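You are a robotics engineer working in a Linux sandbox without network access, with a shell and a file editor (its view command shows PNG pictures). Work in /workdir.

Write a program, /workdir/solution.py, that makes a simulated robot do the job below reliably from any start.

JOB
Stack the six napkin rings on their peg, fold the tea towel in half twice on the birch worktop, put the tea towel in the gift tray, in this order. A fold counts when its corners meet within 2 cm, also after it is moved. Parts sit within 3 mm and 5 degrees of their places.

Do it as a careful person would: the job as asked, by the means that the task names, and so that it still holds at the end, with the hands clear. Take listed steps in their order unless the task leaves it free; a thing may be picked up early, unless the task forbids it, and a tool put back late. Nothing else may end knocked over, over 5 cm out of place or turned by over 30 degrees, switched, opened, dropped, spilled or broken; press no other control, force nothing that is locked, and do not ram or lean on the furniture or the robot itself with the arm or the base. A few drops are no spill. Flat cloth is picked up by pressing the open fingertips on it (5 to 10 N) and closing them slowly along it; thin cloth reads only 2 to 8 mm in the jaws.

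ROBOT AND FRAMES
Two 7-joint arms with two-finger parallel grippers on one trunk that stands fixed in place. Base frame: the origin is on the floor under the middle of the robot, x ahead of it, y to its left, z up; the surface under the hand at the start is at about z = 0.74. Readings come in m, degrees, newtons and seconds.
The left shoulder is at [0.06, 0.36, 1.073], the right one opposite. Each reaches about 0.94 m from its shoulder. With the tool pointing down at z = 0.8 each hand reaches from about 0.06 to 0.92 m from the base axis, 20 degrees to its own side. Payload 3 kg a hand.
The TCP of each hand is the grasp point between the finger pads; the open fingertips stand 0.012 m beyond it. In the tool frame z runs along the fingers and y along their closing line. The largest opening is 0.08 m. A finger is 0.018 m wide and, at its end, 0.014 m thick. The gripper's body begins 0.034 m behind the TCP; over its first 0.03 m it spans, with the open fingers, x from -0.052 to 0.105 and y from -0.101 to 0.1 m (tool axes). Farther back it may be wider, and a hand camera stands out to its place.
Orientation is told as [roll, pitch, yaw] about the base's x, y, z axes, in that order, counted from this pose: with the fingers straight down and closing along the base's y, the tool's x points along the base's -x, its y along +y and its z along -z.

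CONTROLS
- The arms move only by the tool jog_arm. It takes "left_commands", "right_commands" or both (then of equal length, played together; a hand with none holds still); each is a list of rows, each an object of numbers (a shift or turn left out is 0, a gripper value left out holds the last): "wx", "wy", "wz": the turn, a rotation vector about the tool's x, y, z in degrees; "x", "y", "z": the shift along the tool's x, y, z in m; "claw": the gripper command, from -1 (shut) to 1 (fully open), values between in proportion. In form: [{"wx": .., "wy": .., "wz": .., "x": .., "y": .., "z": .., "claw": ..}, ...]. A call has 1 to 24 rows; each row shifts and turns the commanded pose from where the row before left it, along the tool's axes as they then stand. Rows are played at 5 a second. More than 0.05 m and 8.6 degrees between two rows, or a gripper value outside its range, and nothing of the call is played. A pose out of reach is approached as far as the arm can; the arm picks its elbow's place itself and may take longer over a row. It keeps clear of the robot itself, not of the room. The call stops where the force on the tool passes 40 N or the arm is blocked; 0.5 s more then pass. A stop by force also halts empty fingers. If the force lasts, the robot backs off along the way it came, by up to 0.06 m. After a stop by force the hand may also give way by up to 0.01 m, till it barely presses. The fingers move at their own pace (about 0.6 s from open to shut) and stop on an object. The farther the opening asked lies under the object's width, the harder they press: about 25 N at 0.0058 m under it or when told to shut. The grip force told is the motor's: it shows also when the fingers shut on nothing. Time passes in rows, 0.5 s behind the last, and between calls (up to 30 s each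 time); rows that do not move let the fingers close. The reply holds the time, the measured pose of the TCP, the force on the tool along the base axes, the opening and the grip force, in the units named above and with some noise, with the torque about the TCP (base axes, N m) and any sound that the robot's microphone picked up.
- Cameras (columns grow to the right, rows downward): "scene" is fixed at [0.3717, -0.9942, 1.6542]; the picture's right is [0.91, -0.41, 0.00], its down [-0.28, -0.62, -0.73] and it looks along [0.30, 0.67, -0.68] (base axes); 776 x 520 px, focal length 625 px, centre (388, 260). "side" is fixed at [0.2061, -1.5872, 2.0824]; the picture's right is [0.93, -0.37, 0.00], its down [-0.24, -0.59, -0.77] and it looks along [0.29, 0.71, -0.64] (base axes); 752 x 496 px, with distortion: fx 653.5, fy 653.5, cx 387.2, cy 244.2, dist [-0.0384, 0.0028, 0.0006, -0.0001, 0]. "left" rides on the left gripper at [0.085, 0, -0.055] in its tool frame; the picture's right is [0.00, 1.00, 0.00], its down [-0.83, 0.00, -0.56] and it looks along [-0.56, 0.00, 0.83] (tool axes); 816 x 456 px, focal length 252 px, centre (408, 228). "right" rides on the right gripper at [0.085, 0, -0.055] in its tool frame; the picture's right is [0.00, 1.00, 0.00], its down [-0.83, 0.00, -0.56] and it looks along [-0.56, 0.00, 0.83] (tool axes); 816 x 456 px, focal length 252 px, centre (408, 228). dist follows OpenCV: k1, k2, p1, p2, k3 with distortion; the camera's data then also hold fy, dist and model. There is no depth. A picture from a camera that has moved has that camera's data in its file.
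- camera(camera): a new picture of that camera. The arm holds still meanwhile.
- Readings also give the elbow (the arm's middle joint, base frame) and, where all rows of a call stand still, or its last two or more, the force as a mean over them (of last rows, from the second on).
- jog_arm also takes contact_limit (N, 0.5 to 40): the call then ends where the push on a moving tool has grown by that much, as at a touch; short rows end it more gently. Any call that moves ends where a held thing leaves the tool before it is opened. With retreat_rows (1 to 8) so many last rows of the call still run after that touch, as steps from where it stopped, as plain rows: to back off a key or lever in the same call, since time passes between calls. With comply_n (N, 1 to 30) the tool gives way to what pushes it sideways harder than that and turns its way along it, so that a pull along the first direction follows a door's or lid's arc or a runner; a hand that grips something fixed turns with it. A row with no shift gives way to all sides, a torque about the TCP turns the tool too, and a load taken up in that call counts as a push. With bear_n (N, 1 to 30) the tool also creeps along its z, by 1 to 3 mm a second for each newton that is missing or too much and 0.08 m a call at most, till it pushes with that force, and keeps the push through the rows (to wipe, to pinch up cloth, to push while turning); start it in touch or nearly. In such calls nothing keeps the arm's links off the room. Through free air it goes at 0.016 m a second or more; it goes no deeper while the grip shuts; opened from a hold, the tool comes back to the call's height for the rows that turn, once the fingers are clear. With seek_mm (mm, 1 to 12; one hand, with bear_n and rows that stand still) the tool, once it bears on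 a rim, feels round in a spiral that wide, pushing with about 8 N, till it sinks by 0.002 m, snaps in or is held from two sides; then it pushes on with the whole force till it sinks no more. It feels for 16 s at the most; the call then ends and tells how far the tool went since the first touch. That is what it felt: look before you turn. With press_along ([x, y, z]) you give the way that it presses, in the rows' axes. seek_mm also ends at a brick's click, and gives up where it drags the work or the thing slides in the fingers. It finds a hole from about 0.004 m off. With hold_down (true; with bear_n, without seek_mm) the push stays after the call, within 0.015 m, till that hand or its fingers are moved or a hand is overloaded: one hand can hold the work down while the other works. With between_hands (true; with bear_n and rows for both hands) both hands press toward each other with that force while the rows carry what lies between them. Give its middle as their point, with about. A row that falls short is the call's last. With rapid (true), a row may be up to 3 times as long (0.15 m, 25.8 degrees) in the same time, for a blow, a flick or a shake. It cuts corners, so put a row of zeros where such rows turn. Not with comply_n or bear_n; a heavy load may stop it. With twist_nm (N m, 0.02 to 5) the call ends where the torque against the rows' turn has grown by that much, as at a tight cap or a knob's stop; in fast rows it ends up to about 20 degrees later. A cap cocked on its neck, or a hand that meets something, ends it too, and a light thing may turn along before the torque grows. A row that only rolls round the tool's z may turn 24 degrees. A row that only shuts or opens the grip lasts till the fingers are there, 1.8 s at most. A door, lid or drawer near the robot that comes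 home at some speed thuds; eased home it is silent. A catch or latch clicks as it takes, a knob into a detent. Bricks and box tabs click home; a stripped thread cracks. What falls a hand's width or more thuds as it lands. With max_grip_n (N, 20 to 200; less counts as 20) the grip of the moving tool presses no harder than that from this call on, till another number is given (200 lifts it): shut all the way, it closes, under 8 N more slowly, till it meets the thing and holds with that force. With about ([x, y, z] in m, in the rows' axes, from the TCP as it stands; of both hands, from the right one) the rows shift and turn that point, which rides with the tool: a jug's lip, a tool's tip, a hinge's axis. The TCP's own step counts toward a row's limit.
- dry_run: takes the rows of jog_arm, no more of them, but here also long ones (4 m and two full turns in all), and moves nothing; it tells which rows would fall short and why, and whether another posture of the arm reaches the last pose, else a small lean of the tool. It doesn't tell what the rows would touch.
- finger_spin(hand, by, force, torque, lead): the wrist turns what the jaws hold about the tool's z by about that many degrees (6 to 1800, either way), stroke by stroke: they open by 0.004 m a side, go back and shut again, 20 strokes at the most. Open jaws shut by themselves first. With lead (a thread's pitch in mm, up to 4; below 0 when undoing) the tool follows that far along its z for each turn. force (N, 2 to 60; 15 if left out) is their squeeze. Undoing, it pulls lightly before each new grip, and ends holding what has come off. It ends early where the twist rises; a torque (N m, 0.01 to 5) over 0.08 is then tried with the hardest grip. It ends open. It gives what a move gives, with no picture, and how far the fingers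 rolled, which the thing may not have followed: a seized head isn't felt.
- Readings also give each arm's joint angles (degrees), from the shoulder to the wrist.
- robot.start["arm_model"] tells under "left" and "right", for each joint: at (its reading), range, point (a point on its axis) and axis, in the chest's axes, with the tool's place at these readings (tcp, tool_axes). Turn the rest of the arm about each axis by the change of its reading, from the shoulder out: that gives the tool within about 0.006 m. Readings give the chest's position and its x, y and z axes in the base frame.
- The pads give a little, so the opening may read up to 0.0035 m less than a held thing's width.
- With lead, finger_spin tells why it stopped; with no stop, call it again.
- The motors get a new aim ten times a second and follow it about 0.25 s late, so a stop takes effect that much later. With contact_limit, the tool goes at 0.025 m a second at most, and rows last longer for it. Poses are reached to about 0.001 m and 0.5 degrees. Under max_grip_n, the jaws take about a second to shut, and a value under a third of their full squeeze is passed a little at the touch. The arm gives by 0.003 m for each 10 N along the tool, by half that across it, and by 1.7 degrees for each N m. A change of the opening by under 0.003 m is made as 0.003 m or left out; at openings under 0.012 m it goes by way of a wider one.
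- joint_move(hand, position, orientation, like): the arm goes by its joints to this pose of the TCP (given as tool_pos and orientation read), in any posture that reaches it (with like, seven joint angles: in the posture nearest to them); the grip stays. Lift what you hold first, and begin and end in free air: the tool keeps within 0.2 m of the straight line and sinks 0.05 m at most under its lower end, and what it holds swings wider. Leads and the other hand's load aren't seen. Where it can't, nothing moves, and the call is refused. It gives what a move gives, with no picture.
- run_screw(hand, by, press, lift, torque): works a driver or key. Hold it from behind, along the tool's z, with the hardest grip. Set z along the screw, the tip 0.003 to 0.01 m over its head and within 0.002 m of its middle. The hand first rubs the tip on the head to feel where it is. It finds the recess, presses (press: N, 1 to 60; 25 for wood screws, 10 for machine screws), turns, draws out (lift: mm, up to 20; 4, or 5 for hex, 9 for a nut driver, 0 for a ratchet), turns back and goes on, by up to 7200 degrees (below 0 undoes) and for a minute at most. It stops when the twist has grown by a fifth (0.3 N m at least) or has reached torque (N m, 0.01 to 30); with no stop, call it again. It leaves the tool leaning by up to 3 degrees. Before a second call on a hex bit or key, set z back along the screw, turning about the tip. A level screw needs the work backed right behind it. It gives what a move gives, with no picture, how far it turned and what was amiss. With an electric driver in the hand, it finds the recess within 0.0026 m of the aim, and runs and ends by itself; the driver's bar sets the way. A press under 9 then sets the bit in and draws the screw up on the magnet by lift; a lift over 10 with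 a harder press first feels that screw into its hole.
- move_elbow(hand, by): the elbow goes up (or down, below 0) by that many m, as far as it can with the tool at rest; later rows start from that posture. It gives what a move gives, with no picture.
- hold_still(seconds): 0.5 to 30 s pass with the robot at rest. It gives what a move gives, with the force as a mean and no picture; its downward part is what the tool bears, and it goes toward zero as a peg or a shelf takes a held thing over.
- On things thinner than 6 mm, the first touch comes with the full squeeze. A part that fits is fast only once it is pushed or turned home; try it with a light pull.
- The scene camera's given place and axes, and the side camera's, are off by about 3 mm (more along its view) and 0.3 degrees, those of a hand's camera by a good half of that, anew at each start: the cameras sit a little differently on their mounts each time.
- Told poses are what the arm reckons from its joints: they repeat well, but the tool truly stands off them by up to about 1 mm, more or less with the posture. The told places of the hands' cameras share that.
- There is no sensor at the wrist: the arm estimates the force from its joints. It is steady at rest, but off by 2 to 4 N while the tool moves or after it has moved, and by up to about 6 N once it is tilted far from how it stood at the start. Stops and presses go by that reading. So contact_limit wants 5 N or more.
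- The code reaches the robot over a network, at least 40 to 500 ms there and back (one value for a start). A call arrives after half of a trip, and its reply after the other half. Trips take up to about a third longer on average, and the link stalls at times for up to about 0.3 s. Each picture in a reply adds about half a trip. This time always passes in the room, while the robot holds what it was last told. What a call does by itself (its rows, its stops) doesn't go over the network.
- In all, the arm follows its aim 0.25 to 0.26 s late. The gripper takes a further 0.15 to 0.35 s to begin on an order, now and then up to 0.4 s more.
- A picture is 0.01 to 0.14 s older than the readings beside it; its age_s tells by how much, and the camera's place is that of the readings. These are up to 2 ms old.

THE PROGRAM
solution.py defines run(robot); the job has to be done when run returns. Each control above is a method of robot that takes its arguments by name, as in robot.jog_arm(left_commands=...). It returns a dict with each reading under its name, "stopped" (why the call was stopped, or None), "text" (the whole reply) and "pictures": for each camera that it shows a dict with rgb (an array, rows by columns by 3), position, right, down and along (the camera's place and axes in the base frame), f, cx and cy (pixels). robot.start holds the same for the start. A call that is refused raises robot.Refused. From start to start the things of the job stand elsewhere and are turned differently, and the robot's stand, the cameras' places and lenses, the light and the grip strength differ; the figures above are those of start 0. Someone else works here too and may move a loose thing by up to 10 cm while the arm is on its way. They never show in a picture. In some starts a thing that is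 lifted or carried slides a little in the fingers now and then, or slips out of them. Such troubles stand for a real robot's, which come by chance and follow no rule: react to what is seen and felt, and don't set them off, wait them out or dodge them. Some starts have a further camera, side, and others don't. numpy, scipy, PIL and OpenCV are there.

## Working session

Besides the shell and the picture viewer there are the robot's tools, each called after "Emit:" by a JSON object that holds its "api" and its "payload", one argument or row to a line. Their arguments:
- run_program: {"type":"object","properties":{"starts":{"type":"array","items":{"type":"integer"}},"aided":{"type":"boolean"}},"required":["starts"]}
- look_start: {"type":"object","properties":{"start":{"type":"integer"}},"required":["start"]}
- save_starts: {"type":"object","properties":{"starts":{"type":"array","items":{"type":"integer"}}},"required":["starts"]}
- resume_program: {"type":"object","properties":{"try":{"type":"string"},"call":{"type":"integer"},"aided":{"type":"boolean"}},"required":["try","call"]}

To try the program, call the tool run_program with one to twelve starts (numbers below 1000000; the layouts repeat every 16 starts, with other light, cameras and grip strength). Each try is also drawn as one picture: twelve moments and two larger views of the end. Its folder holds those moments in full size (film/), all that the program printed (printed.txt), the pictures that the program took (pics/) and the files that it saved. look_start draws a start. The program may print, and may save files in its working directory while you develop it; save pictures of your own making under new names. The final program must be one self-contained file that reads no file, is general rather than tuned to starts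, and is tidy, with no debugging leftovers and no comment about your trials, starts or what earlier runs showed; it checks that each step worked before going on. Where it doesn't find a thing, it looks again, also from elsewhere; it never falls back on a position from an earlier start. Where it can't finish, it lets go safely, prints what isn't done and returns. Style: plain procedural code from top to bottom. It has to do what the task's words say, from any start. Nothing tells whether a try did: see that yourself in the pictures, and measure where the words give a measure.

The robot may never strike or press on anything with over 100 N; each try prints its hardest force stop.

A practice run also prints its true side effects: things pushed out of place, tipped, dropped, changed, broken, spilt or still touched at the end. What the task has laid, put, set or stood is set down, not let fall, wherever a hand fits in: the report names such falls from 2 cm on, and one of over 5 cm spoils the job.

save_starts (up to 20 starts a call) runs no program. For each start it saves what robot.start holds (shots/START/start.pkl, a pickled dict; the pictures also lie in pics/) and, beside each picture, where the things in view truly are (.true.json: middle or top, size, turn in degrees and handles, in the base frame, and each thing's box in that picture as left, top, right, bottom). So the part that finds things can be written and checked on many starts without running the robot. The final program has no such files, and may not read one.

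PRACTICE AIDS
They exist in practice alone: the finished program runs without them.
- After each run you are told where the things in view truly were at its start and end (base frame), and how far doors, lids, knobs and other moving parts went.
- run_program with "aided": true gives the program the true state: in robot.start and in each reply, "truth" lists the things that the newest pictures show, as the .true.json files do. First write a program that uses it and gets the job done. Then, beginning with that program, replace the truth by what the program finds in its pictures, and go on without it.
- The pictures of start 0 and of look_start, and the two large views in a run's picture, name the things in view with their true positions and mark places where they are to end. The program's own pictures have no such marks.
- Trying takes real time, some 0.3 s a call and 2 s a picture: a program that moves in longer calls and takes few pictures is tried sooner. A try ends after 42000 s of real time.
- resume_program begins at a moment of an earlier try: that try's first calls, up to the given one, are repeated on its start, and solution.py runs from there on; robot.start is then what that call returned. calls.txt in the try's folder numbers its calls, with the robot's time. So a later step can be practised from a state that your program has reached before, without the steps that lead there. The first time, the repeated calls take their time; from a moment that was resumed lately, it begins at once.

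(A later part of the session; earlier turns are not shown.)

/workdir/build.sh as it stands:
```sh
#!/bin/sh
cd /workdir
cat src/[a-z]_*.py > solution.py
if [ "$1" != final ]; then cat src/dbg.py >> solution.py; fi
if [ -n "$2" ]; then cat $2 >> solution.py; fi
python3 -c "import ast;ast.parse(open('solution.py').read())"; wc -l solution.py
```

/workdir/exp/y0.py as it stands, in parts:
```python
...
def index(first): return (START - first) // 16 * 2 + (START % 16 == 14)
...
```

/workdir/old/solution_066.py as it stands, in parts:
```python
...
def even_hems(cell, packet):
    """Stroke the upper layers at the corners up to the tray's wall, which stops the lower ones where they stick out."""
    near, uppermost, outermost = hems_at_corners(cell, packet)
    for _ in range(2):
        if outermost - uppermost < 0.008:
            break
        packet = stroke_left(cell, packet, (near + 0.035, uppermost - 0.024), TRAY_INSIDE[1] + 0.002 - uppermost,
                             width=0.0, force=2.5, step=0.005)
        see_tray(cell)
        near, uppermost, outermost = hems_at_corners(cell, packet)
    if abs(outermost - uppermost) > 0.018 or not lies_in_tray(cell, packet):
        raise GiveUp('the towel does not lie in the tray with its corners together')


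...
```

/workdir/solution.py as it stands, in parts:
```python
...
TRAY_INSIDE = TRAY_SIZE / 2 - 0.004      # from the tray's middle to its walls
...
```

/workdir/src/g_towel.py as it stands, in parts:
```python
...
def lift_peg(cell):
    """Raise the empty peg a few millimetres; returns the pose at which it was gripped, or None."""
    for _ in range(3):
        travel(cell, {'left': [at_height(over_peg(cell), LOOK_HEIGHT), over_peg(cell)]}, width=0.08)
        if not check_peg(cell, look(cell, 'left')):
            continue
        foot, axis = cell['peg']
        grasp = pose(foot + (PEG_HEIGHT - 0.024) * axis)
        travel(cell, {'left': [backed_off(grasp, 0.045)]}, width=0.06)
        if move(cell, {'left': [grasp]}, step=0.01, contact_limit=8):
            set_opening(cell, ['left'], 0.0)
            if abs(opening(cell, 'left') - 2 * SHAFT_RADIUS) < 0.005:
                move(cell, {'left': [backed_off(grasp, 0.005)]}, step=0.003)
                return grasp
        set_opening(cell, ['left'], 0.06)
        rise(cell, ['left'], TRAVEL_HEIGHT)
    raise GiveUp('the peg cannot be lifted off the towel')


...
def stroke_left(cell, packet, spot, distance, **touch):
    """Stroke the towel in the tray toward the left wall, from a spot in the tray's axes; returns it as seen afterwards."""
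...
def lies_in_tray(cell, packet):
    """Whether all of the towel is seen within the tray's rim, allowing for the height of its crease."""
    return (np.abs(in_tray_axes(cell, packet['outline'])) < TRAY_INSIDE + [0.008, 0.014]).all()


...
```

Emit:
{"api": "resume_program", "payload": {
  "try": "066_start1513",
  "call": 227,
  "aided": true
}}

```text
start 1513: the program ran to its end; ended at 537 s after 31 calls; force stops 0; side effects: none; picture: runs/068_start1513/film.png
truly, at the start (base frame, m): napkin ring middle [0.656, 0.45, 0.754], turned -15.0 degrees; napkin ring middle [0.384, 0.433, 0.754], turned -39.0 degrees; napkin ring middle [0.414, 0.361, 0.758], turned -98.0 degrees; napkin ring middle [0.541, 0.346, 0.758], turned 7.0 degrees; napkin ring middle [0.407, 0.272, 0.756], turned 164.0 degrees; napkin ring middle [0.508, 0.265, 0.756], turned 85.0 degrees; tea towel middle [0.65, 0.077, 0.741], its own corners [[0.841, 0.295, 0.741], [0.506, 0.323, 0.75], [0.465, -0.134, 0.741], [0.8, -0.163, 0.741]], 100% lying open; birch worktop top [0.748, -0.01, 0.74], turned -90.0 degrees; gift tray top [0.538, -0.429, 0.744], turned -99.0 degrees; wooden peg middle [0.67, 0.355, 0.818], turned -90.0 degrees; ring board middle [0.553, 0.355, 0.744], turned -90.0 degrees
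truly, at the end (base frame, m): napkin ring middle [0.668, 0.356, 0.774], turned 93.0 degrees; napkin ring middle [0.667, 0.356, 0.864], turned 17.0 degrees; napkin ring middle [0.668, 0.357, 0.828], turned -164.0 degrees; napkin ring middle [0.667, 0.356, 0.792], turned -26.0 degrees; napkin ring middle [0.669, 0.355, 0.846], turned -100.0 degrees; napkin ring middle [0.669, 0.356, 0.81], turned 69.0 degrees; tea towel middle [0.533, -0.422, 0.749], its own corners [[0.49, -0.298, 0.745], [0.482, -0.296, 0.749], [0.471, -0.306, 0.75], [0.471, -0.305, 0.748]], 26% lying open; birch worktop top [0.748, -0.01, 0.74], turned -90.0 degrees; gift tray top [0.538, -0.427, 0.744], turned -99.0 degrees; wooden peg middle [0.668, 0.356, 0.818], turned -90.0 degrees; ring board middle [0.553, 0.355, 0.744], turned -90.0 degrees; gift tray middle [0.538, -0.427, 0.752], turned -99.0 degrees
Done
```

```bash
cd /workdir; grep -v -E "STOP|SHORT" runs/068_start1513/dbg.txt
```

```text
[2 t=484] tray [539, -430] -9.0 [([0.538, -0.428, 0.744], -99.0)]
[4 t=487] packet [544, -432] yaw -11.3 miss 4 near [537, -432] -9
[7 t=491] tray [539, -430] -9.0 [([0.538, -0.428, 0.744], -99.0)]
[7 t=491] HEMS [-88, 88, 115] [-89, -139] [102, 116]
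[7 t=491] REL hems long [-11, -1, 6, 6] side [17, -9, -7, -2] max 29 top 36
[7 t=491] IN hems y [114, 88, 90, 95] z [5, 10, 8, 6] tray [538, -428] -99.0
[7 t=491] STROKE [-53, 64] 24 3
[9 t=496] bare 0.000
[17 t=512] packet [542, -430] yaw -10.5 miss 5 near [544, -432] -9
[19 t=514] tray [539, -430] -9.0 [([0.538, -0.428, 0.744], -99.0)]
[19 t=514] HEMS [-88, 110, 122] [-91, -128] [102, 123]
[19 t=514] REL hems long [-10, -2, 6, 6] side [11, 1, -7, -5] max 24 top 35
[19 t=514] IN hems y [120, 110, 102, 104] z [5, 9, 8, 6] tray [538, -428] -99.0
[19 t=514] STROKE [-53, 86] 13 3
[21 t=520] bare 0.000
[29 t=534] packet [545, -428] yaw -9.5 miss 6 near [542, -430] -9
[31 t=536] tray [539, -428] -9.0 [([0.538, -0.427, 0.744], -99.0)]
[31 t=536] HEMS [-89, 119, 124] [-92, -119] [102, 125]
[31 t=536] REL hems long [-11, -3, 7, 7] side [5, 6, -6, -5] max 21 top 36
[31 t=536] IN hems y [120, 121, 109, 110] z [5, 9, 10, 8] tray [538, -427] -99.0
[31 t=536] REL end long [-11, -3, 7, 7] side [5, 6, -6, -5] max 21 top 36
[31 t=536] IN end y [120, 121, 109, 110] z [5, 9, 10, 8] tray [538, -427] -99.0
[31 t=536] end, real time 112.42139196395874
```

```bash
cd /workdir; python3 - <<'E'
p='src/g_towel.py'; s=open(p).read()
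s=s.replace('''    for _ in range(3):
        if outermost - uppermost < 0.008 and lies_in_tray(cell, packet):
            break
        distance = min(TRAY_INSIDE[1] + 0.002 - uppermost, 0.024)
        packet = stroke_left(cell, packet, (near + 0.035, uppermost - 0.024), distance, width=0.0, force=2.5, step=0.005)
''','''    for _ in range(2):
        if outermost - uppermost < 0.008 and lies_in_tray(cell, packet):
            break
        packet = stroke_left(cell, packet, (near + 0.035, uppermost - 0.024), TRAY_INSIDE[1] + 0.002 - uppermost,
                             width=0.0, force=2.5, step=0.005)
''')
open(p,'w').write(s)
E
./build.sh final; diff old/solution_066.py solution.py; ls runs | sed 's/_.*//' | uniq -c | tail -18 | tr '\n' ' '; echo
for f in runs/05[5-9]*/dbg.txt; do echo -n "$(echo $f | cut -c6-18) "; grep -E "PAIR|REL (free|before|end)" $f | sed 's/^\[[^]]*\] //; s/REL //; s/ top [0-9]*//; s/long //; s/side //; s/, /,/g' | tr '\n' '|'; echo; done | tail -50; for r in 059_start1472 060_start1488 066_start1512; do grep -n "for side, short" runs/$r/solution.py; done
```

```text
1457 solution.py
1386c1386
<     """Slide the folded towel square before the tray's left wall and take it over; returns it as seen inside."""
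---
>     """Slide the folded towel square before the tray's left wall and take it over; returns it as seen inside or centred."""
1401c1401
<         elif lies_in_tray(cell, packet):
---
>         elif lies_in_tray(cell, packet) or (np.hypot(across, along) < 0.01 and abs(packet['yaw'] - yaw) < 3):
1412c1412
<         if outermost - uppermost < 0.008:
---
>         if outermost - uppermost < 0.008 and lies_in_tray(cell, packet):
     12 051      12 052      12 053       1 054       1 055       1 056       1 057       1 058      12 059      12 060      12 061       1 062       1 063       1 064       1 065      12 066       1 067       1 068 
055_start1467 end [-5,-3,5,3] [3,-1,-6,3] max 14|
056_start1467 end [-4,-4,5,3] [3,-1,-6,3] max 22|
057_start1467 end [-5,-4,5,3] [2,1,-4,2] max 12|
058_start1467 end [-5,-4,5,3] [3,0,-6,3] max 14|
059_start1472 PAIR c0-c3 [2,2] c1-c2 [2,-1]|free [-4,-5,4,5] [2,2,-2,-1] max 11|before [-4,-5,4,5] [1,1,-2,-1] max 11|end [-5,-5,6,4] [1,1,-2,1] max 12|
059_start1474 PAIR c0-c3 [2,1] c1-c2 [3,-2]|free [-4,-5,4,5] [-2,4,3,-6] max 15|before [-4,-5,4,6] [-2,4,4,-5] max 15|end [-2,-8,4,7] [-1,1,4,-4] max 16|
059_start1475 PAIR c0-c3 [1,0] c1-c2 [2,0]|free [-5,-6,4,6] [2,2,0,-3] max 13|before [-5,-6,4,7] [2,1,0,-2] max 13|end [-11,-3,5,8] [0,0,0,0] max 19|
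059_start1476 PAIR c0-c3 [1,1] c1-c2 [3,-1]|free [-6,-4,5,6] [1,5,-1,-5] max 14|before [-6,-5,5,6] [0,3,1,-4] max 14|end [-6,-4,6,5] [1,0,-1,0] max 13|
059_start1478 PAIR c0-c3 [1,2] c1-c2 [3,-2]|free [-8,-5,5,6] [5,-1,-3,0] max 15|before [-8,-4,5,6] [4,-1,-2,0] max 15|end [-4,-12,7,9] [5,0,-5,0] max 21|
059_start1479 PAIR c0-c3 [1,0] c1-c2 [3,-2]|free [-4,-4,4,3] [-1,9,5,-12] max 22|before [-3,-6,3,5] [-1,7,5,-11] max 21|end [-2,-8,3,7] [-2,11,6,-16] max 31|
059_start1481 PAIR c0-c3 [1,0] c1-c2 [3,-2]|free [-5,-6,4,6] [3,-2,-2,0] max 13|before [-5,-6,5,6] [3,-2,-2,1] max 12|end [-5,-7,5,6] [0,0,-1,0] max 14|
059_start1482 PAIR c0-c3 [2,1] c1-c2 [2,-2]|free [-4,-5,5,5] [0,1,-1,1] max 10|before [-4,-5,5,5] [0,1,-1,1] max 10|end [-4,-4,3,4] [1,1,-1,0] max 9|
059_start1483 PAIR c0-c3 [2,2] c1-c2 [3,-1]|free [-5,-5,5,7] [1,2,-1,-1] max 13|before [-6,-5,4,6] [0,1,-1,-1] max 12|end [-9,0,6,2] [1,1,-2,1] max 15|
059_start1484 PAIR c0-c3 [1,0] c1-c2 [2,-2]|free [-5,-5,4,6] [2,1,0,-4] max 13|before [-5,-5,4,6] [2,1,0,-3] max 13|end [-3,-10,6,7] [3,2,-1,-3] max 18|
059_start1485 PAIR c0-c3 [1,1] c1-c2 [2,0]|free [-7,-5,4,6] [-1,5,1,-6] max 16|before [-6,-5,4,7] [-1,5,2,-6] max 17|end [-5,-6,5,6] [0,8,0,-9] max 21|
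059_start1486 PAIR c0-c3 [1,0] c1-c2 [3,-3]|free [-5,-5,4,5] [2,-1,-2,0] max 11|before [-5,-5,4,5] [2,-1,-1,1] max 11|end [-9,-2,5,6] [0,0,-1,0] max 15|
1209:            for side, short in ((left, 0.005), (right, 0.0))]
1209:            for side, short in ((left, 0.005), (right, 0.0015))]
1275:            for side, short in ((left, 0.005), (right, 0.0015))]
```

```bash
cd /workdir; cat > /tmp/b.py <<'E'
import re,glob,ast
rows=[]
for f in sorted(glob.glob('runs/0[45]*/dbg.txt')):
    t=open(f).read()
    def rel(tag):
        m=re.search(r'REL %s long (\[.*?\]) side (\[.*?\]) max (\d+)'%tag,t)
        return m and (ast.literal_eval(m[1]),ast.literal_eval(m[2]),int(m[3]))
    b,g,i,s,h,e=[rel(k) for k in ('before','gripped','in','smoothed','hems','end')]
    m=re.search(r'IN before.*tray (\[.*?\]) (\S+)',t)
    if not(b and i and m): continue
    yaw=float(m[2])+90
    after=t[t.index('REL in'):]
    p=re.search(r'packet \[.*?\] yaw (\S+)',after)
    pb=re.findall(r'packet \[.*?\] yaw (\S+)',t[:t.index('REL before')])
    sh=lambda r: r and r[0][0]-r[0][1]
    sh2=lambda r: r and r[0][2]-r[0][3]
    rows.append((yaw,f[5:18],m[1],pb and round(float(pb[-1])-yaw,1),p and round(float(p[1])-yaw,1),[sh(r) for r in (b,g,i,s,e)],[sh2(r) for r in (b,g,i,s,e)],e and e[2]))
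for r in sorted(rows): print(*r)
E
python3 /tmp/b.py | tail -70
```

```text
-11.0 049_start1201 [480, -490] -0.4 6.2 [0, 1, -7, -12, -12] [-1, -1, 4, 6, 6] 31
-11.0 049_start1207 [504, -473] -0.8 -5.0 [-1, 1, 4, 1, 3] [-1, -1, 0, 0, -1] 15
-11.0 052_start1441 [480, -490] 0.3 7.0 [-3, -1, 0, 3, 3] [0, -3, -2, -2, -2] 14
-11.0 052_start1447 [504, -473] -1.3 -0.7 [0, -2, -8, -5, -5] [-1, -2, 0, -1, -2] 19
-11.0 053_start1457 [480, -490] 0.7 6.5 [2, 3, 0, 3, 2] [-2, -3, 1, -3, -1] 14
-11.0 053_start1463 [504, -473] 0.0 -2.6 [-1, -3, -3, -3, -3] [-1, -1, -2, -3, -3] 21
-11.0 059_start1479 [504, -473] 1.6 -1.5 [3, 4, 4, 4, 6] [-2, -1, -3, -4, -4] 31
-9.0 049_start1209 [538, -428] -0.5 -3.9 [-4, -3, -2, -5, -4] [-2, -1, -2, -1, -1] 25
-9.0 053_start1465 [538, -429] 3.4 3.5 [1, 2, -4, -2, -2] [-2, -1, 0, 0, 0] 19
-9.0 059_start1481 [538, -429] -0.6 -3.4 [1, 2, 1, 2, 2] [-1, -2, -1, -1, -1] 14
-8.0 049_start1212 [518, -337] -0.3 3.3 [-1, 1, -2, -3, -5] [-2, -1, 1, 1, 3] 24
-8.0 053_start1468 [518, -337] -0.4 -0.6 [2, 5, 8, 7, 7] [-1, -2, -1, -1, -1] 20
-8.0 059_start1484 [518, -337] 0.9 7.3 [0, 3, 7, 7, 7] [-2, -3, -1, -1, -1] 18
-6.0 049_start1210 [500, -344] 0.0 3.8 [-1, -1, -5, -7, -7] [-1, -3, -2, -2, -2] 36
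-6.0 051_start1242 [500, -344] 2.0 3.5 [2, 2, 6, -7, -7] [0, 1, -1, 0, 0] 39
-6.0 051_start1258 [500, -345] 0.7 -6.7 [0, 1, 1, -4, 0] [0, 0, 2, 2, 1] 18
-6.0 051_start1274 [500, -345] 1.1 -0.4 [-2, -4, -1, -2, -2] [-1, -1, -2, -2, -1] 15
-6.0 051_start1290 [500, -344] -0.3 1.2 [0, 2, 0, 2, 3] [0, -2, 0, -2, -3] 13
-6.0 051_start1306 [500, -344] -4.0 -1.3 [3, 5, 7, 6, 6] [-3, -3, -4, -3, -3] 14
-6.0 051_start1322 [500, -344] -0.7 9.3 [-1, -1, 0, 2, 0] [0, -1, 0, -2, -2] 13
-6.0 051_start1338 [500, -345] 0.0 -1.4 [-1, -1, -3, -3, -2] [-3, -3, -4, -3, -2] 17
-6.0 051_start1354 [500, -344] 3.2 1.4 [0, 1, -3, -1, 5] [-2, -1, -1, 0, 0] 37
-6.0 051_start1370 [500, -345] -0.1 -5.5 [-3, 0, 5, 1, 3] [-1, 0, -2, -2, -3] 14
-6.0 051_start1386 [500, -344] -1.3 3.0 [1, 1, 1, 6, 8] [0, -1, -1, -2, -3] 20
-6.0 051_start1402 [500, -344] 0.0 -0.5 [-1, -1, -2, -3, -3] [-1, -1, -1, -1, -1] 12
-6.0 051_start1418 [500, -345] 1.3 3.3 [-1, 2, 3, 2, 2] [3, 1, 1, 1, 1] 10
-6.0 053_start1466 [500, -345] 0.2 6.0 [-1, 1, 2, 2, 2] [-3, -3, -2, -4, -4] 14
-6.0 059_start1482 [500, -345] 0.1 0.4 [1, 4, 2, 1, 0] [0, -1, -1, 0, -1] 9
-5.0 052_start1443 [612, -445] -0.6 -1.1 [-2, 3, 5, 4, 4] [0, -1, -1, 0, 0] 15
-5.0 059_start1475 [612, -445] 2.5 -7.6 [1, 4, -7, -7, -8] [-3, -3, -1, -2, -3] 19
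-2.0 049_start1215 [481, -413] 0.3 0.0 [-4, -2, -7, -8, -8] [-1, -1, -1, -1, -1] 25
-2.0 052_start1455 [481, -413] -1.2 -1.1 [-1, 1, -4, -7, -7] [-1, -2, 2, 1, 1] 19
-2.0 053_start1471 [481, -414] -0.8 1.6 [0, 2, -1, 1, 1] [-3, -3, -2, -1, -1] 11
-1.0 049_start1200 [568, -409] -0.2 -0.9 [1, 1, -9, -10, -12] [1, -1, 8, 8, 9] 31
-1.0 049_start1202 [512, -494] -0.9 -0.4 [0, 0, -6, -10, -10] [1, 0, 1, 1, 1] 26
-1.0 052_start1440 [568, -409] -1.4 -4.9 [1, 7, 2, 0, 0] [-1, -2, 0, 1, 1] 16
-1.0 052_start1445 [460, -387] -0.4 3.2 [2, 4, 0, 0, 0] [-1, -2, -1, -1, -1] 17
-1.0 053_start1456 [568, -409] 1.6 0.9 [-3, -1, -1, -1, -1] [-1, -1, 0, 0, 0] 20
-1.0 053_start1458 [512, -494] -1.5 5.6 [0, -4, -8, -5, -5] [0, -1, 2, 2, 2] 19
-1.0 053_start1461 [460, -387] 0.1 7.0 [1, 4, 2, 2, 2] [-1, -2, -1, -1, -1] 11
-1.0 059_start1472 [568, -409] 0.3 9.9 [1, 4, 1, 1, 0] [-1, -2, 0, 0, 2] 12
-1.0 059_start1474 [512, -494] 2.8 -2.1 [1, 4, 5, 6, 6] [-2, -2, -1, -3, -3] 16
5.0 049_start1214 [567, -487] -2.0 0.1 [1, 2, -14, -15, -17] [-2, -2, 2, 1, 2] 41
5.0 049_start1230 [567, -487] -1.1 2.1 [0, -1, -1, -2, -2] [0, -1, 1, 2, 2] 20
5.0 052_start1454 [567, -487] -1.4 8.7 [1, -1, 0, 2, 2] [-2, 0, 0, -2, -2] 12
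5.0 059_start1486 [567, -487] -0.9 0.0 [0, -2, -11, -9, -7] [-1, -2, 1, -1, -1] 15
6.0 049_start1211 [559, -470] -1.0 -1.9 [1, 2, 0, -2, -2] [-1, -2, 0, 0, 0] 20
6.0 052_start1451 [559, -470] -1.8 3.7 [3, 2, -1, 0, 0] [0, 1, 3, 2, 2] 16
6.0 053_start1467 [559, -470] -1.7 4.4 [1, -2, -4, -2, -2] [0, 2, 3, 3, 3] 26
6.0 053_start1469 [535, -429] 0.4 5.5 [3, 2, -2, -2, -2] [-3, -2, -1, 0, -2] 14
6.0 059_start1483 [559, -470] -2.0 4.3 [-1, 1, -8, -10, -9] [-2, -3, 3, 3, 4] 15
6.0 059_start1485 [535, -429] -3.5 7.3 [-1, 3, 2, 2, 1] [-3, -3, -2, -1, -1] 21
7.0 052_start1444 [581, -399] 0.7 9.7 [-1, -2, 0, 0, -2] [-1, 0, 2, 2, 2] 16
7.0 052_start1446 [474, -325] 1.8 2.6 [-1, 1, -1, 0, 0] [1, -1, 0, 0, 0] 13
7.0 059_start1476 [581, -399] 2.0 3.3 [-1, 3, -2, -3, -2] [-1, -1, 2, 1, 1] 13
7.0 059_start1478 [474, -325] -1.3 4.3 [-4, 0, 7, 9, 8] [-1, -2, -2, -3, -2] 21
9.0 049_start1208 [483, -333] -0.8 1.4 [3, 4, 1, -3, -9] [-1, -1, -1, -1, -1] 19
9.0 052_start1448 [483, -333] -0.7 2.5 [-2, 0, -3, -5, -5] [-2, -3, 0, 1, 1] 20
9.0 053_start1464 [483, -333] -0.5 1.5 [-1, 0, -2, -2, -2] [-1, -2, 0, -2, -2] 14
```

Emit:
{"api": "run_program", "payload": {
  "starts": [1524,1525,1526,1527,1528,1529,1530,1531,1532,1533,1534,1535],
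  "aided": false
}}

```text
start 1524: the program ran to its end; ended at 497 s after 238 calls; force stops 0; side effects: none; picture: runs/069_start1524/film.png
truly, at the start (base frame, m): napkin ring middle [0.356, 0.382, 0.758], turned 85.0 degrees; napkin ring middle [0.375, 0.461, 0.758], turned -79.0 degrees; napkin ring middle [0.453, 0.389, 0.758], turned 52.0 degrees; napkin ring middle [0.452, 0.468, 0.758], turned 40.0 degrees; napkin ring middle [0.519, 0.308, 0.755], turned -48.0 degrees; napkin ring middle [0.389, 0.31, 0.754], turned -151.0 degrees; tea towel middle [0.645, 0.144, 0.742], its own corners [[0.82, 0.376, 0.741], [0.484, 0.38, 0.75], [0.475, -0.079, 0.741], [0.811, -0.085, 0.741]], 100% lying open; birch worktop top [0.698, 0.04, 0.74], turned -90.0 degrees; gift tray top [0.581, -0.399, 0.744], turned -83.0 degrees; wooden peg middle [0.619, 0.398, 0.819], turned -94.0 degrees; ring board middle [0.503, 0.405, 0.744], turned -90.0 degrees
truly, at the end (base frame, m): napkin ring middle [0.619, 0.399, 0.864], turned 75.0 degrees; napkin ring middle [0.618, 0.398, 0.846], turned -144.0 degrees; napkin ring middle [0.618, 0.399, 0.774], turned -9.0 degrees; napkin ring middle [0.618, 0.399, 0.792], turned 42.0 degrees; napkin ring middle [0.618, 0.399, 0.81], turned -55.0 degrees; napkin ring middle [0.618, 0.398, 0.828], turned -54.0 degrees; tea towel middle [0.568, -0.389, 0.749], its own corners [[0.48, -0.29, 0.745], [0.482, -0.289, 0.752], [0.473, -0.293, 0.749], [0.472, -0.291, 0.748]], 26% lying open; birch worktop top [0.698, 0.04, 0.74], turned -90.0 degrees; gift tray top [0.581, -0.398, 0.744], turned -83.0 degrees; wooden peg middle [0.619, 0.398, 0.818], turned -94.0 degrees; ring board middle [0.503, 0.405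, 0.744], turned -90.0 degrees; gift tray middle [0.581, -0.398, 0.752], turned -83.0 degrees
truly, parts that move: pink box inner wall turns from 90 (shut) to 0 (open) degrees: 0 at the start, 0 to 0 on the way, 0 at the end; pink box wall top turns from 90 (shut) to 0 (open) degrees: -0 at the start, -0 to -0 on the way, -0 at the end; pink box right front ear turns from 90 (shut) to 0 (open) degrees: -0 at the start, -0 to -0 on the way, -0 at the end
Done: the rings are on the peg and the folded towel lies in the tray.

start 1525: the program ran to its end; ended at 391 s after 233 calls; force stops 0; side effects: none; picture: runs/069_start1525/film.png
truly, at the start (base frame, m): napkin ring middle [0.326, 0.313, 0.758], turned 90.0 degrees; napkin ring middle [0.313, 0.424, 0.758], turned 114.0 degrees; napkin ring middle [0.404, 0.313, 0.758], turned -130.0 degrees; napkin ring middle [0.56, 0.266, 0.757], turned 59.0 degrees; napkin ring middle [0.474, 0.351, 0.758], turned -86.0 degrees; napkin ring middle [0.511, 0.448, 0.754], turned 43.0 degrees; tea towel middle [0.587, 0.049, 0.741], its own corners [[0.771, 0.275, 0.741], [0.434, 0.289, 0.754], [0.41, -0.168, 0.741], [0.746, -0.185, 0.741]], 100% lying open; birch worktop top [0.648, -0.01, 0.74], turned -90.0 degrees; gift tray top [0.46, -0.387, 0.744], turned -90.0 degrees; wooden peg middle [0.57, 0.355, 0.818], turned -90.0 degrees; ring board middle [0.453, 0.355, 0.744], turned -90.0 degrees; gift tray middle [0.46, -0.387, 0.752], turned -90.0 degrees
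truly, at the end (base frame, m): napkin ring middle [0.569, 0.356, 0.846], turned 90.0 degrees; napkin ring middle [0.569, 0.356, 0.864], turned 85.0 degrees; napkin ring middle [0.569, 0.356, 0.828], turned 169.0 degrees; napkin ring middle [0.57, 0.356, 0.774], turned 114.0 degrees; napkin ring middle [0.569, 0.355, 0.792], turned -83.0 degrees; napkin ring middle [0.571, 0.355, 0.81], turned -21.0 degrees; tea towel middle [0.455, -0.379, 0.75], its own corners [[0.391, -0.265, 0.745], [0.394, -0.265, 0.754], [0.381, -0.265, 0.75], [0.378, -0.265, 0.749]], 26% lying open; birch worktop top [0.648, -0.01, 0.74], turned -90.0 degrees; gift tray top [0.46, -0.386, 0.744], turned -91.0 degrees; wooden peg middle [0.57, 0.355, 0.818], turned -90.0 degrees; gift tray middle [0.46, -0.386, 0.752], turned -91.0 degrees; ring board middle [0.453, 0.355, 0.744], turned -90.0 degrees
truly, parts that move: pink box inner wall turns from 90 (shut) to 0 (open) degrees: 0 at the start, 0 to 0 on the way, 0 at the end; pink box right front ear turns from 90 (shut) to 0 (open) degrees: -0 at the start, -0 to -0 on the way, -0 at the end; pink box wall top turns from 90 (shut) to 0 (open) degrees: -0 at the start, -0 to -0 on the way, -0 at the end
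Done: the rings are on the peg and the folded towel lies in the tray.

start 1526: the program ran to its end; ended at 449 s after 243 calls; force stops 0; side effects: none; picture: runs/069_start1526/film.png
truly, at the start (base frame, m): napkin ring middle [0.326, 0.388, 0.758], turned 89.0 degrees; napkin ring middle [0.305, 0.479, 0.758], turned -91.0 degrees; napkin ring middle [0.404, 0.413, 0.758], turned -130.0 degrees; napkin ring middle [0.374, 0.515, 0.758], turned 130.0 degrees; napkin ring middle [0.517, 0.366, 0.756], turned 34.0 degrees; napkin ring middle [0.457, 0.527, 0.758], turned -139.0 degrees; tea towel middle [0.563, 0.186, 0.742], its own corners [[0.786, 0.373, 0.741], [0.46, 0.451, 0.75], [0.348, 0.006, 0.741], [0.674, -0.074, 0.741]], 100% lying open; birch worktop top [0.648, 0.09, 0.74], turned -90.0 degrees; gift tray top [0.474, -0.325, 0.744], turned -83.0 degrees; wooden peg middle [0.57, 0.455, 0.818], turned -90.0 degrees; ring board middle [0.453, 0.455, 0.744], turned -90.0 degrees
truly, at the end (base frame, m): napkin ring middle [0.571, 0.456, 0.846], turned 43.0 degrees; napkin ring middle [0.57, 0.457, 0.864], turned -91.0 degrees; napkin ring middle [0.57, 0.456, 0.792], turned -134.0 degrees; napkin ring middle [0.57, 0.456, 0.828], turned 131.0 degrees; napkin ring middle [0.569, 0.456, 0.81], turned 35.0 degrees; napkin ring middle [0.57, 0.456, 0.774], turned -141.0 degrees; tea towel middle [0.465, -0.329, 0.749], its own corners [[0.377, -0.228, 0.745], [0.378, -0.232, 0.75], [0.368, -0.236, 0.748], [0.368, -0.228, 0.747]], 26% lying open; birch worktop top [0.648, 0.09, 0.74], turned -90.0 degrees; gift tray top [0.474, -0.325, 0.744], turned -83.0 degrees; wooden peg middle [0.57, 0.456, 0.818], turned -90.0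 degrees; gift tray middle [0.474, -0.325, 0.752], turned -83.0 degrees; ring board middle [0.453, 0.455, 0.744], turned -90.0 degrees
truly, parts that move: pink box inner wall turns from 90 (shut) to 0 (open) degrees: 0 at the start, 0 to 0 on the way, 0 at the end; pink box right front ear turns from 90 (shut) to 0 (open) degrees: -0 at the start, -0 to -0 on the way, -0 at the end; pink box wall top turns from 90 (shut) to 0 (open) degrees: -0 at the start, -0 to -0 on the way, -0 at the end
Done: the rings are on the peg and the folded towel lies in the tray.

start 1527: the program ran to its end; ended at 456 s after 270 calls; force stops 0; side effects: none; picture: runs/069_start1527/film.png
truly, at the start (base frame, m): napkin ring middle [0.359, 0.253, 0.758], turned -152.0 degrees; napkin ring middle [0.354, 0.367, 0.758], turned 29.0 degrees; napkin ring middle [0.454, 0.263, 0.758], turned -130.0 degrees; napkin ring middle [0.454, 0.347, 0.758], turned -61.0 degrees; napkin ring middle [0.579, 0.218, 0.757], turned -15.0 degrees; napkin ring middle [0.598, 0.392, 0.756], turned -46.0 degrees; tea towel middle [0.646, 0.064, 0.742], its own corners [[0.816, 0.3, 0.741], [0.48, 0.297, 0.75], [0.481, -0.163, 0.741], [0.817, -0.161, 0.741]], 100% lying open; birch worktop top [0.698, -0.06, 0.74], turned -90.0 degrees; gift tray top [0.504, -0.473, 0.744], turned -101.0 degrees; wooden peg middle [0.614, 0.282, 0.82], turned -97.0 degrees; ring board middle [0.503, 0.305, 0.744], turned -90.0 degrees
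truly, at the end (base frame, m): napkin ring middle [0.612, 0.282, 0.846], turned -161.0 degrees; napkin ring middle [0.611, 0.282, 0.864], turned 89.0 degrees; napkin ring middle [0.612, 0.282, 0.792], turned 170.0 degrees; napkin ring middle [0.613, 0.283, 0.81], turned -108.0 degrees; napkin ring middle [0.612, 0.283, 0.828], turned 5.0 degrees; napkin ring middle [0.612, 0.282, 0.774], turned 52.0 degrees; tea towel middle [0.488, -0.46, 0.748], its own corners [[0.436, -0.337, 0.745], [0.434, -0.337, 0.75], [0.423, -0.341, 0.748], [0.424, -0.338, 0.746]], 26% lying open; birch worktop top [0.698, -0.06, 0.74], turned -90.0 degrees; gift tray top [0.504, -0.473, 0.744], turned -101.0 degrees; wooden peg middle [0.612, 0.282, 0.818], turned -96.0 degrees; ring board middle [0.503, 0.305, 0.744], turned -90.0 degrees; gift tray middle [0.504, -0.473, 0.752], turned -101.0 degrees
truly, parts that move: pink box inner wall turns from 90 (shut) to 0 (open) degrees: 0 at the start, 0 to 0 on the way, 0 at the end; pink box right front ear turns from 90 (shut) to 0 (open) degrees: -0 at the start, -0 to -0 on the way, -0 at the end; pink box wall top turns from 90 (shut) to 0 (open) degrees: -0 at the start, -0 to -0 on the way, -0 at the end
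Done: the rings are on the peg and the folded towel lies in the tray.

start 1528: the program ran to its end; ended at 442 s after 252 calls; force stops 0; side effects: none; picture: runs/069_start1528/film.png
truly, at the start (base frame, m): napkin ring middle [0.307, 0.413, 0.758], turned -69.0 degrees; napkin ring middle [0.29, 0.497, 0.757], turned -50.0 degrees; napkin ring middle [0.415, 0.412, 0.758], turned 127.0 degrees; napkin ring middle [0.397, 0.544, 0.755], turned -93.0 degrees; napkin ring middle [0.509, 0.37, 0.758], turned 179.0 degrees; napkin ring middle [0.482, 0.497, 0.758], turned 80.0 degrees; tea towel middle [0.604, 0.188, 0.741], its own corners [[0.824, 0.379, 0.741], [0.497, 0.452, 0.75], [0.391, 0.006, 0.741], [0.719, -0.07, 0.741]], 100% lying open; birch worktop top [0.648, 0.09, 0.74], turned -90.0 degrees; gift tray top [0.483, -0.333, 0.744], turned -81.0 degrees; wooden peg middle [0.554, 0.445, 0.819], turned -94.0 degrees; ring board middle [0.453, 0.455, 0.744], turned -90.0 degrees
truly, at the end (base frame, m): napkin ring middle [0.552, 0.446, 0.846], turned 4.0 degrees; napkin ring middle [0.553, 0.446, 0.864], turned -42.0 degrees; napkin ring middle [0.554, 0.446, 0.792], turned 56.0 degrees; napkin ring middle [0.552, 0.446, 0.828], turned -163.0 degrees; napkin ring middle [0.552, 0.446, 0.81], turned 158.0 degrees; napkin ring middle [0.552, 0.446, 0.774], turned 105.0 degrees; tea towel middle [0.477, -0.325, 0.75], its own corners [[0.387, -0.226, 0.745], [0.386, -0.226, 0.752], [0.38, -0.234, 0.748], [0.378, -0.229, 0.747]], 26% lying open; birch worktop top [0.648, 0.09, 0.74], turned -90.0 degrees; gift tray top [0.483, -0.333, 0.744], turned -81.0 degrees; wooden peg middle [0.553, 0.446, 0.818], turned -93.0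 degrees; gift tray middle [0.483, -0.333, 0.752], turned -81.0 degrees; ring board middle [0.453, 0.455, 0.744], turned -90.0 degrees
truly, parts that move: pink box inner wall turns from 90 (shut) to 0 (open) degrees: 0 at the start, 0 to 0 on the way, 0 at the end; pink box wall top turns from 90 (shut) to 0 (open) degrees: -0 at the start, -0 to -0 on the way, -0 at the end; pink box right front ear turns from 90 (shut) to 0 (open) degrees: -0 at the start, -0 to -0 on the way, -0 at the end
Done: the rings are on the peg and the folded towel lies in the tray.

start 1529: the program ran to its end; ended at 425 s after 258 calls; force stops 0; side effects: none; picture: runs/069_start1529/film.png
truly, at the start (base frame, m): napkin ring middle [0.656, 0.45, 0.754], turned -15.0 degrees; napkin ring middle [0.384, 0.433, 0.754], turned -39.0 degrees; napkin ring middle [0.414, 0.361, 0.758], turned -98.0 degrees; napkin ring middle [0.541, 0.346, 0.758], turned 7.0 degrees; napkin ring middle [0.407, 0.272, 0.756], turned 164.0 degrees; napkin ring middle [0.508, 0.265, 0.756], turned 85.0 degrees; tea towel middle [0.65, 0.077, 0.741], its own corners [[0.841, 0.295, 0.741], [0.506, 0.323, 0.75], [0.465, -0.134, 0.741], [0.8, -0.163, 0.741]], 100% lying open; birch worktop top [0.748, -0.01, 0.74], turned -90.0 degrees; gift tray top [0.538, -0.429, 0.744], turned -99.0 degrees; ring board middle [0.553, 0.355, 0.744], turned -90.0 degrees; wooden peg middle [0.67, 0.355, 0.818], turned -90.0 degrees
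truly, at the end (base frame, m): napkin ring middle [0.67, 0.356, 0.774], turned 94.0 degrees; napkin ring middle [0.671, 0.356, 0.864], turned 11.0 degrees; napkin ring middle [0.669, 0.356, 0.828], turned -168.0 degrees; napkin ring middle [0.67, 0.356, 0.792], turned -30.0 degrees; napkin ring middle [0.669, 0.356, 0.846], turned -84.0 degrees; napkin ring middle [0.669, 0.356, 0.81], turned 65.0 degrees; tea towel middle [0.537, -0.411, 0.751], its own corners [[0.478, -0.297, 0.745], [0.477, -0.299, 0.75], [0.473, -0.295, 0.748], [0.472, -0.294, 0.747]], 25% lying open; birch worktop top [0.748, -0.01, 0.74], turned -90.0 degrees; gift tray top [0.538, -0.427, 0.744], turned -99.0 degrees; wooden peg middle [0.67, 0.356, 0.818], turned -90.0 degrees; ring board middle [0.553, 0.355, 0.744], turned -90.0 degrees; gift tray middle [0.538, -0.427, 0.752], turned -99.0 degrees
truly, parts that move: pink box inner wall turns from 90 (shut) to 0 (open) degrees: 0 at the start, 0 to 0 on the way, 0 at the end; pink box right front ear turns from 90 (shut) to 0 (open) degrees: -0 at the start, -0 to -0 on the way, -0 at the end; pink box wall top turns from 90 (shut) to 0 (open) degrees: -0 at the start, -0 to -0 on the way, -0 at the end
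Done: the rings are on the peg and the folded towel lies in the tray.

start 1530: the program ran to its end; ended at 463 s after 245 calls; force stops 0; side effects: none; picture: runs/069_start1530/film.png
truly, at the start (base frame, m): napkin ring middle [0.302, 0.423, 0.758], turned 164.0 degrees; napkin ring middle [0.28, 0.53, 0.754], turned 173.0 degrees; napkin ring middle [0.397, 0.393, 0.758], turned -40.0 degrees; napkin ring middle [0.404, 0.497, 0.758], turned -60.0 degrees; napkin ring middle [0.469, 0.359, 0.754], turned -175.0 degrees; napkin ring middle [0.483, 0.531, 0.758], turned 170.0 degrees; tea towel middle [0.664, 0.173, 0.741], its own corners [[0.82, 0.418, 0.741], [0.485, 0.395, 0.752], [0.512, -0.063, 0.741], [0.845, -0.042, 0.747]], 100% lying open; birch worktop top [0.648, 0.09, 0.74], turned -90.0 degrees; gift tray top [0.5, -0.345, 0.744], turned -96.0 degrees; wooden peg middle [0.57, 0.455, 0.818], turned -90.0 degrees; ring board middle [0.453, 0.455, 0.744], turned -90.0 degrees; card leaflet middle [0.942, 0.09, 0.873], turned -90.0 degrees
truly, at the end (base frame, m): napkin ring middle [0.569, 0.455, 0.846], turned -146.0 degrees; napkin ring middle [0.569, 0.456, 0.864], turned -177.0 degrees; napkin ring middle [0.571, 0.456, 0.828], turned -101.0 degrees; napkin ring middle [0.569, 0.455, 0.81], turned -42.0 degrees; napkin ring middle [0.569, 0.455, 0.792], turned -172.0 degrees; napkin ring middle [0.569, 0.455, 0.774], turned 163.0 degrees; tea towel middle [0.492, -0.343, 0.75], its own corners [[0.434, -0.223, 0.745], [0.439, -0.222, 0.75], [0.425, -0.228, 0.748], [0.424, -0.221, 0.747]], 26% lying open; birch worktop top [0.648, 0.09, 0.74], turned -90.0 degrees; gift tray top [0.5, -0.345, 0.744], turned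 -96.0 degrees; wooden peg middle [0.57, 0.455, 0.818], turned -90.0 degrees; gift tray middle [0.5, -0.345, 0.752], turned -96.0 degrees; ring board middle [0.453, 0.455, 0.744], turned -90.0 degrees
truly, parts that move: pink box inner wall turns from 90 (shut) to 0 (open) degrees: 0 at the start, 0 to 0 on the way, 0 at the end
Done: the rings are on the peg and the folded towel lies in the tray.

start 1531: the program ran to its end; ended at 450 s after 256 calls; force stops 0; side effects: none; picture: runs/069_start1531/film.png
truly, at the start (base frame, m): napkin ring middle [0.39, 0.25, 0.757], turned -177.0 degrees; napkin ring middle [0.388, 0.387, 0.754], turned 5.0 degrees; napkin ring middle [0.503, 0.22, 0.757], turned -115.0 degrees; napkin ring middle [0.451, 0.359, 0.758], turned 85.0 degrees; napkin ring middle [0.596, 0.217, 0.757], turned 147.0 degrees; napkin ring middle [0.617, 0.394, 0.755], turned -157.0 degrees; tea towel middle [0.705, 0.051, 0.742], its own corners [[0.899, 0.268, 0.741], [0.565, 0.299, 0.75], [0.517, -0.157, 0.741], [0.851, -0.191, 0.741]], 100% lying open; birch worktop top [0.748, -0.06, 0.74], turned -90.0 degrees; gift tray top [0.559, -0.47, 0.744], turned -84.0 degrees; wooden peg middle [0.664, 0.285, 0.82], turned -91.0 degrees; ring board middle [0.553, 0.305, 0.744], turned -90.0 degrees
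truly, at the end (base frame, m): napkin ring middle [0.664, 0.288, 0.846], turned -173.0 degrees; napkin ring middle [0.664, 0.288, 0.864], turned 24.0 degrees; napkin ring middle [0.663, 0.287, 0.81], turned -84.0 degrees; napkin ring middle [0.663, 0.287, 0.828], turned 56.0 degrees; napkin ring middle [0.663, 0.287, 0.792], turned 148.0 degrees; napkin ring middle [0.663, 0.288, 0.774], turned 126.0 degrees; tea towel middle [0.559, -0.46, 0.749], its own corners [[0.486, -0.354, 0.745], [0.481, -0.354, 0.756], [0.476, -0.355, 0.754], [0.473, -0.355, 0.748]], 26% lying open; birch worktop top [0.748, -0.06, 0.74], turned -90.0 degrees; gift tray top [0.559, -0.468, 0.744], turned -85.0 degrees; wooden peg middle [0.664, 0.287, 0.818], turned -90.0 degrees; ring board middle [0.553, 0.305, 0.744], turned -90.0 degrees; gift tray middle [0.559, -0.468, 0.752], turned -85.0 degrees
truly, parts that move: pink box inner wall turns from 90 (shut) to 0 (open) degrees: 0 at the start, 0 to 0 on the way, 0 at the end
Done: the rings are on the peg and the folded towel lies in the tray.

start 1532: the program ran to its end; ended at 484 s after 243 calls; force stops 0; side effects: none; picture: runs/069_start1532/film.png
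truly, at the start (base frame, m): napkin ring middle [0.355, 0.416, 0.758], turned -118.0 degrees; napkin ring middle [0.353, 0.53, 0.756], turned -72.0 degrees; napkin ring middle [0.454, 0.413, 0.758], turned -130.0 degrees; napkin ring middle [0.43, 0.545, 0.755], turned -129.0 degrees; napkin ring middle [0.532, 0.413, 0.758], turned 10.0 degrees; napkin ring middle [0.563, 0.548, 0.755], turned 91.0 degrees; tea towel middle [0.687, 0.199, 0.741], its own corners [[0.912, 0.384, 0.741], [0.585, 0.464, 0.75], [0.469, 0.023, 0.741], [0.795, -0.063, 0.741]], 100% lying open; birch worktop top [0.698, 0.09, 0.74], turned -90.0 degrees; gift tray top [0.518, -0.336, 0.744], turned -98.0 degrees; wooden peg middle [0.647, 0.46, 0.819], turned -117.0 degrees; ring board middle [0.503, 0.455, 0.744], turned -90.0 degrees
truly, at the end (base frame, m): napkin ring middle [0.646, 0.461, 0.846], turned -177.0 degrees; napkin ring middle [0.646, 0.46, 0.864], turned -20.0 degrees; napkin ring middle [0.645, 0.46, 0.81], turned 171.0 degrees; napkin ring middle [0.645, 0.461, 0.828], turned 163.0 degrees; napkin ring middle [0.645, 0.46, 0.792], turned -36.0 degrees; napkin ring middle [0.646, 0.461, 0.774], turned -180.0 degrees; tea towel middle [0.509, -0.327, 0.749], its own corners [[0.459, -0.206, 0.745], [0.453, -0.206, 0.752], [0.447, -0.206, 0.749], [0.448, -0.205, 0.748]], 26% lying open; birch worktop top [0.698, 0.09, 0.74], turned -90.0 degrees; gift tray top [0.518, -0.336, 0.744], turned -98.0 degrees; wooden peg middle [0.646, 0.461, 0.818], turned -117.0 degrees; gift tray middle [0.518, -0.336, 0.752], turned -98.0 degrees; ring board middle [0.503, 0.455, 0.744], turned -90.0 degrees
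truly, parts that move: pink box inner wall turns from 90 (shut) to 0 (open) degrees: 0 at the start, 0 to 0 on the way, 0 at the end; pink box right front ear turns from 90 (shut) to 0 (open) degrees: -0 at the start, -0 to -0 on the way, -0 at the end; pink box wall top turns from 90 (shut) to 0 (open) degrees: -0 at the start, -0 to -0 on the way, -0 at the end
Done: the rings are on the peg and the folded towel lies in the tray.

start 1533: the program ran to its end; ended at 387 s after 235 calls; force stops 0; side effects: none; picture: runs/069_start1533/film.png
truly, at the start (base frame, m): napkin ring middle [0.426, 0.313, 0.758], turned 90.0 degrees; napkin ring middle [0.426, 0.397, 0.758], turned 160.0 degrees; napkin ring middle [0.516, 0.284, 0.759], turned -46.0 degrees; napkin ring middle [0.499, 0.43, 0.758], turned 19.0 degrees; napkin ring middle [0.611, 0.267, 0.756], turned -160.0 degrees; napkin ring middle [0.582, 0.397, 0.758], turned 80.0 degrees; tea towel middle [0.646, 0.073, 0.741], its own corners [[0.867, 0.263, 0.741], [0.539, 0.338, 0.75], [0.433, -0.109, 0.741], [0.761, -0.186, 0.741]], 100% lying open; birch worktop top [0.748, -0.01, 0.74], turned -90.0 degrees; gift tray top [0.535, -0.429, 0.744], turned -84.0 degrees; ring board middle [0.553, 0.355, 0.744], turned -90.0 degrees; wooden peg middle [0.67, 0.355, 0.818], turned -90.0 degrees
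truly, at the end (base frame, m): napkin ring middle [0.67, 0.356, 0.846], turned 41.0 degrees; napkin ring middle [0.668, 0.356, 0.864], turned 100.0 degrees; napkin ring middle [0.668, 0.356, 0.828], turned -80.0 degrees; napkin ring middle [0.668, 0.355, 0.792], turned -28.0 degrees; napkin ring middle [0.667, 0.355, 0.81], turned 148.0 degrees; napkin ring middle [0.669, 0.355, 0.774], turned 40.0 degrees; tea towel middle [0.526, -0.427, 0.749], its own corners [[0.43, -0.331, 0.745], [0.435, -0.335, 0.75], [0.425, -0.338, 0.748], [0.421, -0.333, 0.747]], 26% lying open; birch worktop top [0.748, -0.01, 0.74], turned -90.0 degrees; gift tray top [0.535, -0.429, 0.744], turned -84.0 degrees; wooden peg middle [0.669, 0.355, 0.818], turned -90.0 degrees; ring board middle [0.553, 0.355, 0.744], turned -90.0 degrees; gift tray middle [0.535, -0.429, 0.752], turned -84.0 degrees
truly, parts that move: pink box inner wall turns from 90 (shut) to 0 (open) degrees: 0 at the start, 0 to 0 on the way, 0 at the end; pink box right front ear turns from 90 (shut) to 0 (open) degrees: -0 at the start, -0 to -0 on the way, -0 at the end; pink box wall top turns from 90 (shut) to 0 (open) degrees: -0 at the start, -0 to -0 on the way, -0 at the end
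Done: the rings are on the peg and the folded towel lies in the tray.

start 1534: the program ran to its end; ended at 446 s after 221 calls; force stops 0; side effects: none; picture: runs/069_start1534/film.png
truly, at the start (base frame, m): napkin ring middle [0.381, 0.271, 0.755], turned 112.0 degrees; napkin ring middle [0.426, 0.347, 0.758], turned 160.0 degrees; napkin ring middle [0.469, 0.216, 0.755], turned 92.0 degrees; napkin ring middle [0.504, 0.347, 0.758], turned -60.0 degrees; napkin ring middle [0.581, 0.263, 0.759], turned 9.0 degrees; napkin ring middle [0.582, 0.347, 0.758], turned 80.0 degrees; tea towel middle [0.667, 0.009, 0.741], its own corners [[0.864, 0.223, 0.741], [0.53, 0.259, 0.75], [0.476, -0.197, 0.741], [0.81, -0.235, 0.741]], 100% lying open; birch worktop top [0.748, -0.06, 0.74], turned -90.0 degrees; gift tray top [0.567, -0.487, 0.744], turned -85.0 degrees; wooden peg middle [0.67, 0.305, 0.818], turned -90.0 degrees; ring board middle [0.553, 0.305, 0.744], turned -90.0 degrees; gift tray middle [0.567, -0.487, 0.752], turned -85.0 degrees
truly, at the end (base frame, m): napkin ring middle [0.67, 0.306, 0.864], turned 113.0 degrees; napkin ring middle [0.67, 0.306, 0.846], turned 100.0 degrees; napkin ring middle [0.67, 0.305, 0.828], turned 171.0 degrees; napkin ring middle [0.669, 0.305, 0.81], turned -81.0 degrees; napkin ring middle [0.67, 0.306, 0.774], turned -5.0 degrees; napkin ring middle [0.669, 0.305, 0.792], turned 93.0 degrees; tea towel middle [0.555, -0.492, 0.75], its own corners [[0.459, -0.399, 0.745], [0.463, -0.404, 0.75], [0.452, -0.41, 0.748], [0.45, -0.406, 0.747]], 26% lying open; birch worktop top [0.748, -0.06, 0.74], turned -90.0 degrees; gift tray top [0.567, -0.487, 0.744], turned -85.0 degrees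; wooden peg middle [0.67, 0.305, 0.818], turned -90.0 degrees; ring board middle [0.553, 0.305, 0.744], turned -90.0 degrees; gift tray middle [0.567, -0.487, 0.752], turned -85.0 degrees
truly, parts that move: pink box inner wall turns from 90 (shut) to 0 (open) degrees: 0 at the start, 0 to 0 on the way, 0 at the end; pink box right front ear turns from 90 (shut) to 0 (open) degrees: -0 at the start, -0 to -0 on the way, -0 at the end; pink box wall top turns from 90 (shut) to 0 (open) degrees: -0 at the start, -0 to -0 on the way, -0 at the end
Done: the rings are on the peg and the folded towel lies in the tray.

start 1535: the program ran to its end; ended at 405 s after 239 calls; force stops 0; side effects: none; picture: runs/069_start1535/film.png
truly, at the start (base frame, m): napkin ring middle [0.326, 0.229, 0.754], turned 1.0 degrees; napkin ring middle [0.408, 0.23, 0.758], turned -162.0 degrees; napkin ring middle [0.493, 0.27, 0.759], turned 40.0 degrees; napkin ring middle [0.428, 0.371, 0.758], turned 22.0 degrees; napkin ring middle [0.595, 0.214, 0.756], turned -114.0 degrees; napkin ring middle [0.524, 0.398, 0.755], turned 9.0 degrees; tea towel middle [0.635, 0.043, 0.742], its own corners [[0.834, 0.256, 0.741], [0.501, 0.295, 0.75], [0.442, -0.16, 0.741], [0.776, -0.202, 0.741]], 100% lying open; birch worktop top [0.698, -0.06, 0.74], turned -90.0 degrees; gift tray top [0.481, -0.413, 0.744], turned -92.0 degrees; wooden peg middle [0.615, 0.294, 0.819], turned -90.0 degrees; ring board middle [0.503, 0.305, 0.744], turned -90.0 degrees
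truly, at the end (base frame, m): napkin ring middle [0.615, 0.295, 0.864], turned -2.0 degrees; napkin ring middle [0.614, 0.296, 0.846], turned -162.0 degrees; napkin ring middle [0.614, 0.295, 0.792], turned 83.0 degrees; napkin ring middle [0.616, 0.296, 0.828], turned -36.0 degrees; napkin ring middle [0.615, 0.296, 0.81], turned -111.0 degrees; napkin ring middle [0.614, 0.296, 0.774], turned -71.0 degrees; tea towel middle [0.471, -0.402, 0.749], its own corners [[0.402, -0.288, 0.745], [0.406, -0.289, 0.75], [0.392, -0.29, 0.748], [0.393, -0.288, 0.747]], 26% lying open; birch worktop top [0.698, -0.06, 0.74], turned -90.0 degrees; gift tray top [0.481, -0.411, 0.744], turned -92.0 degrees; wooden peg middle [0.615, 0.296, 0.818], turned -90.0 degrees; gift tray middle [0.481, -0.411, 0.752], turned -92.0 degrees; ring board middle [0.503, 0.305, 0.744], turned -90.0 degrees
Done: the rings are on the peg and the folded towel lies in the tray.
```

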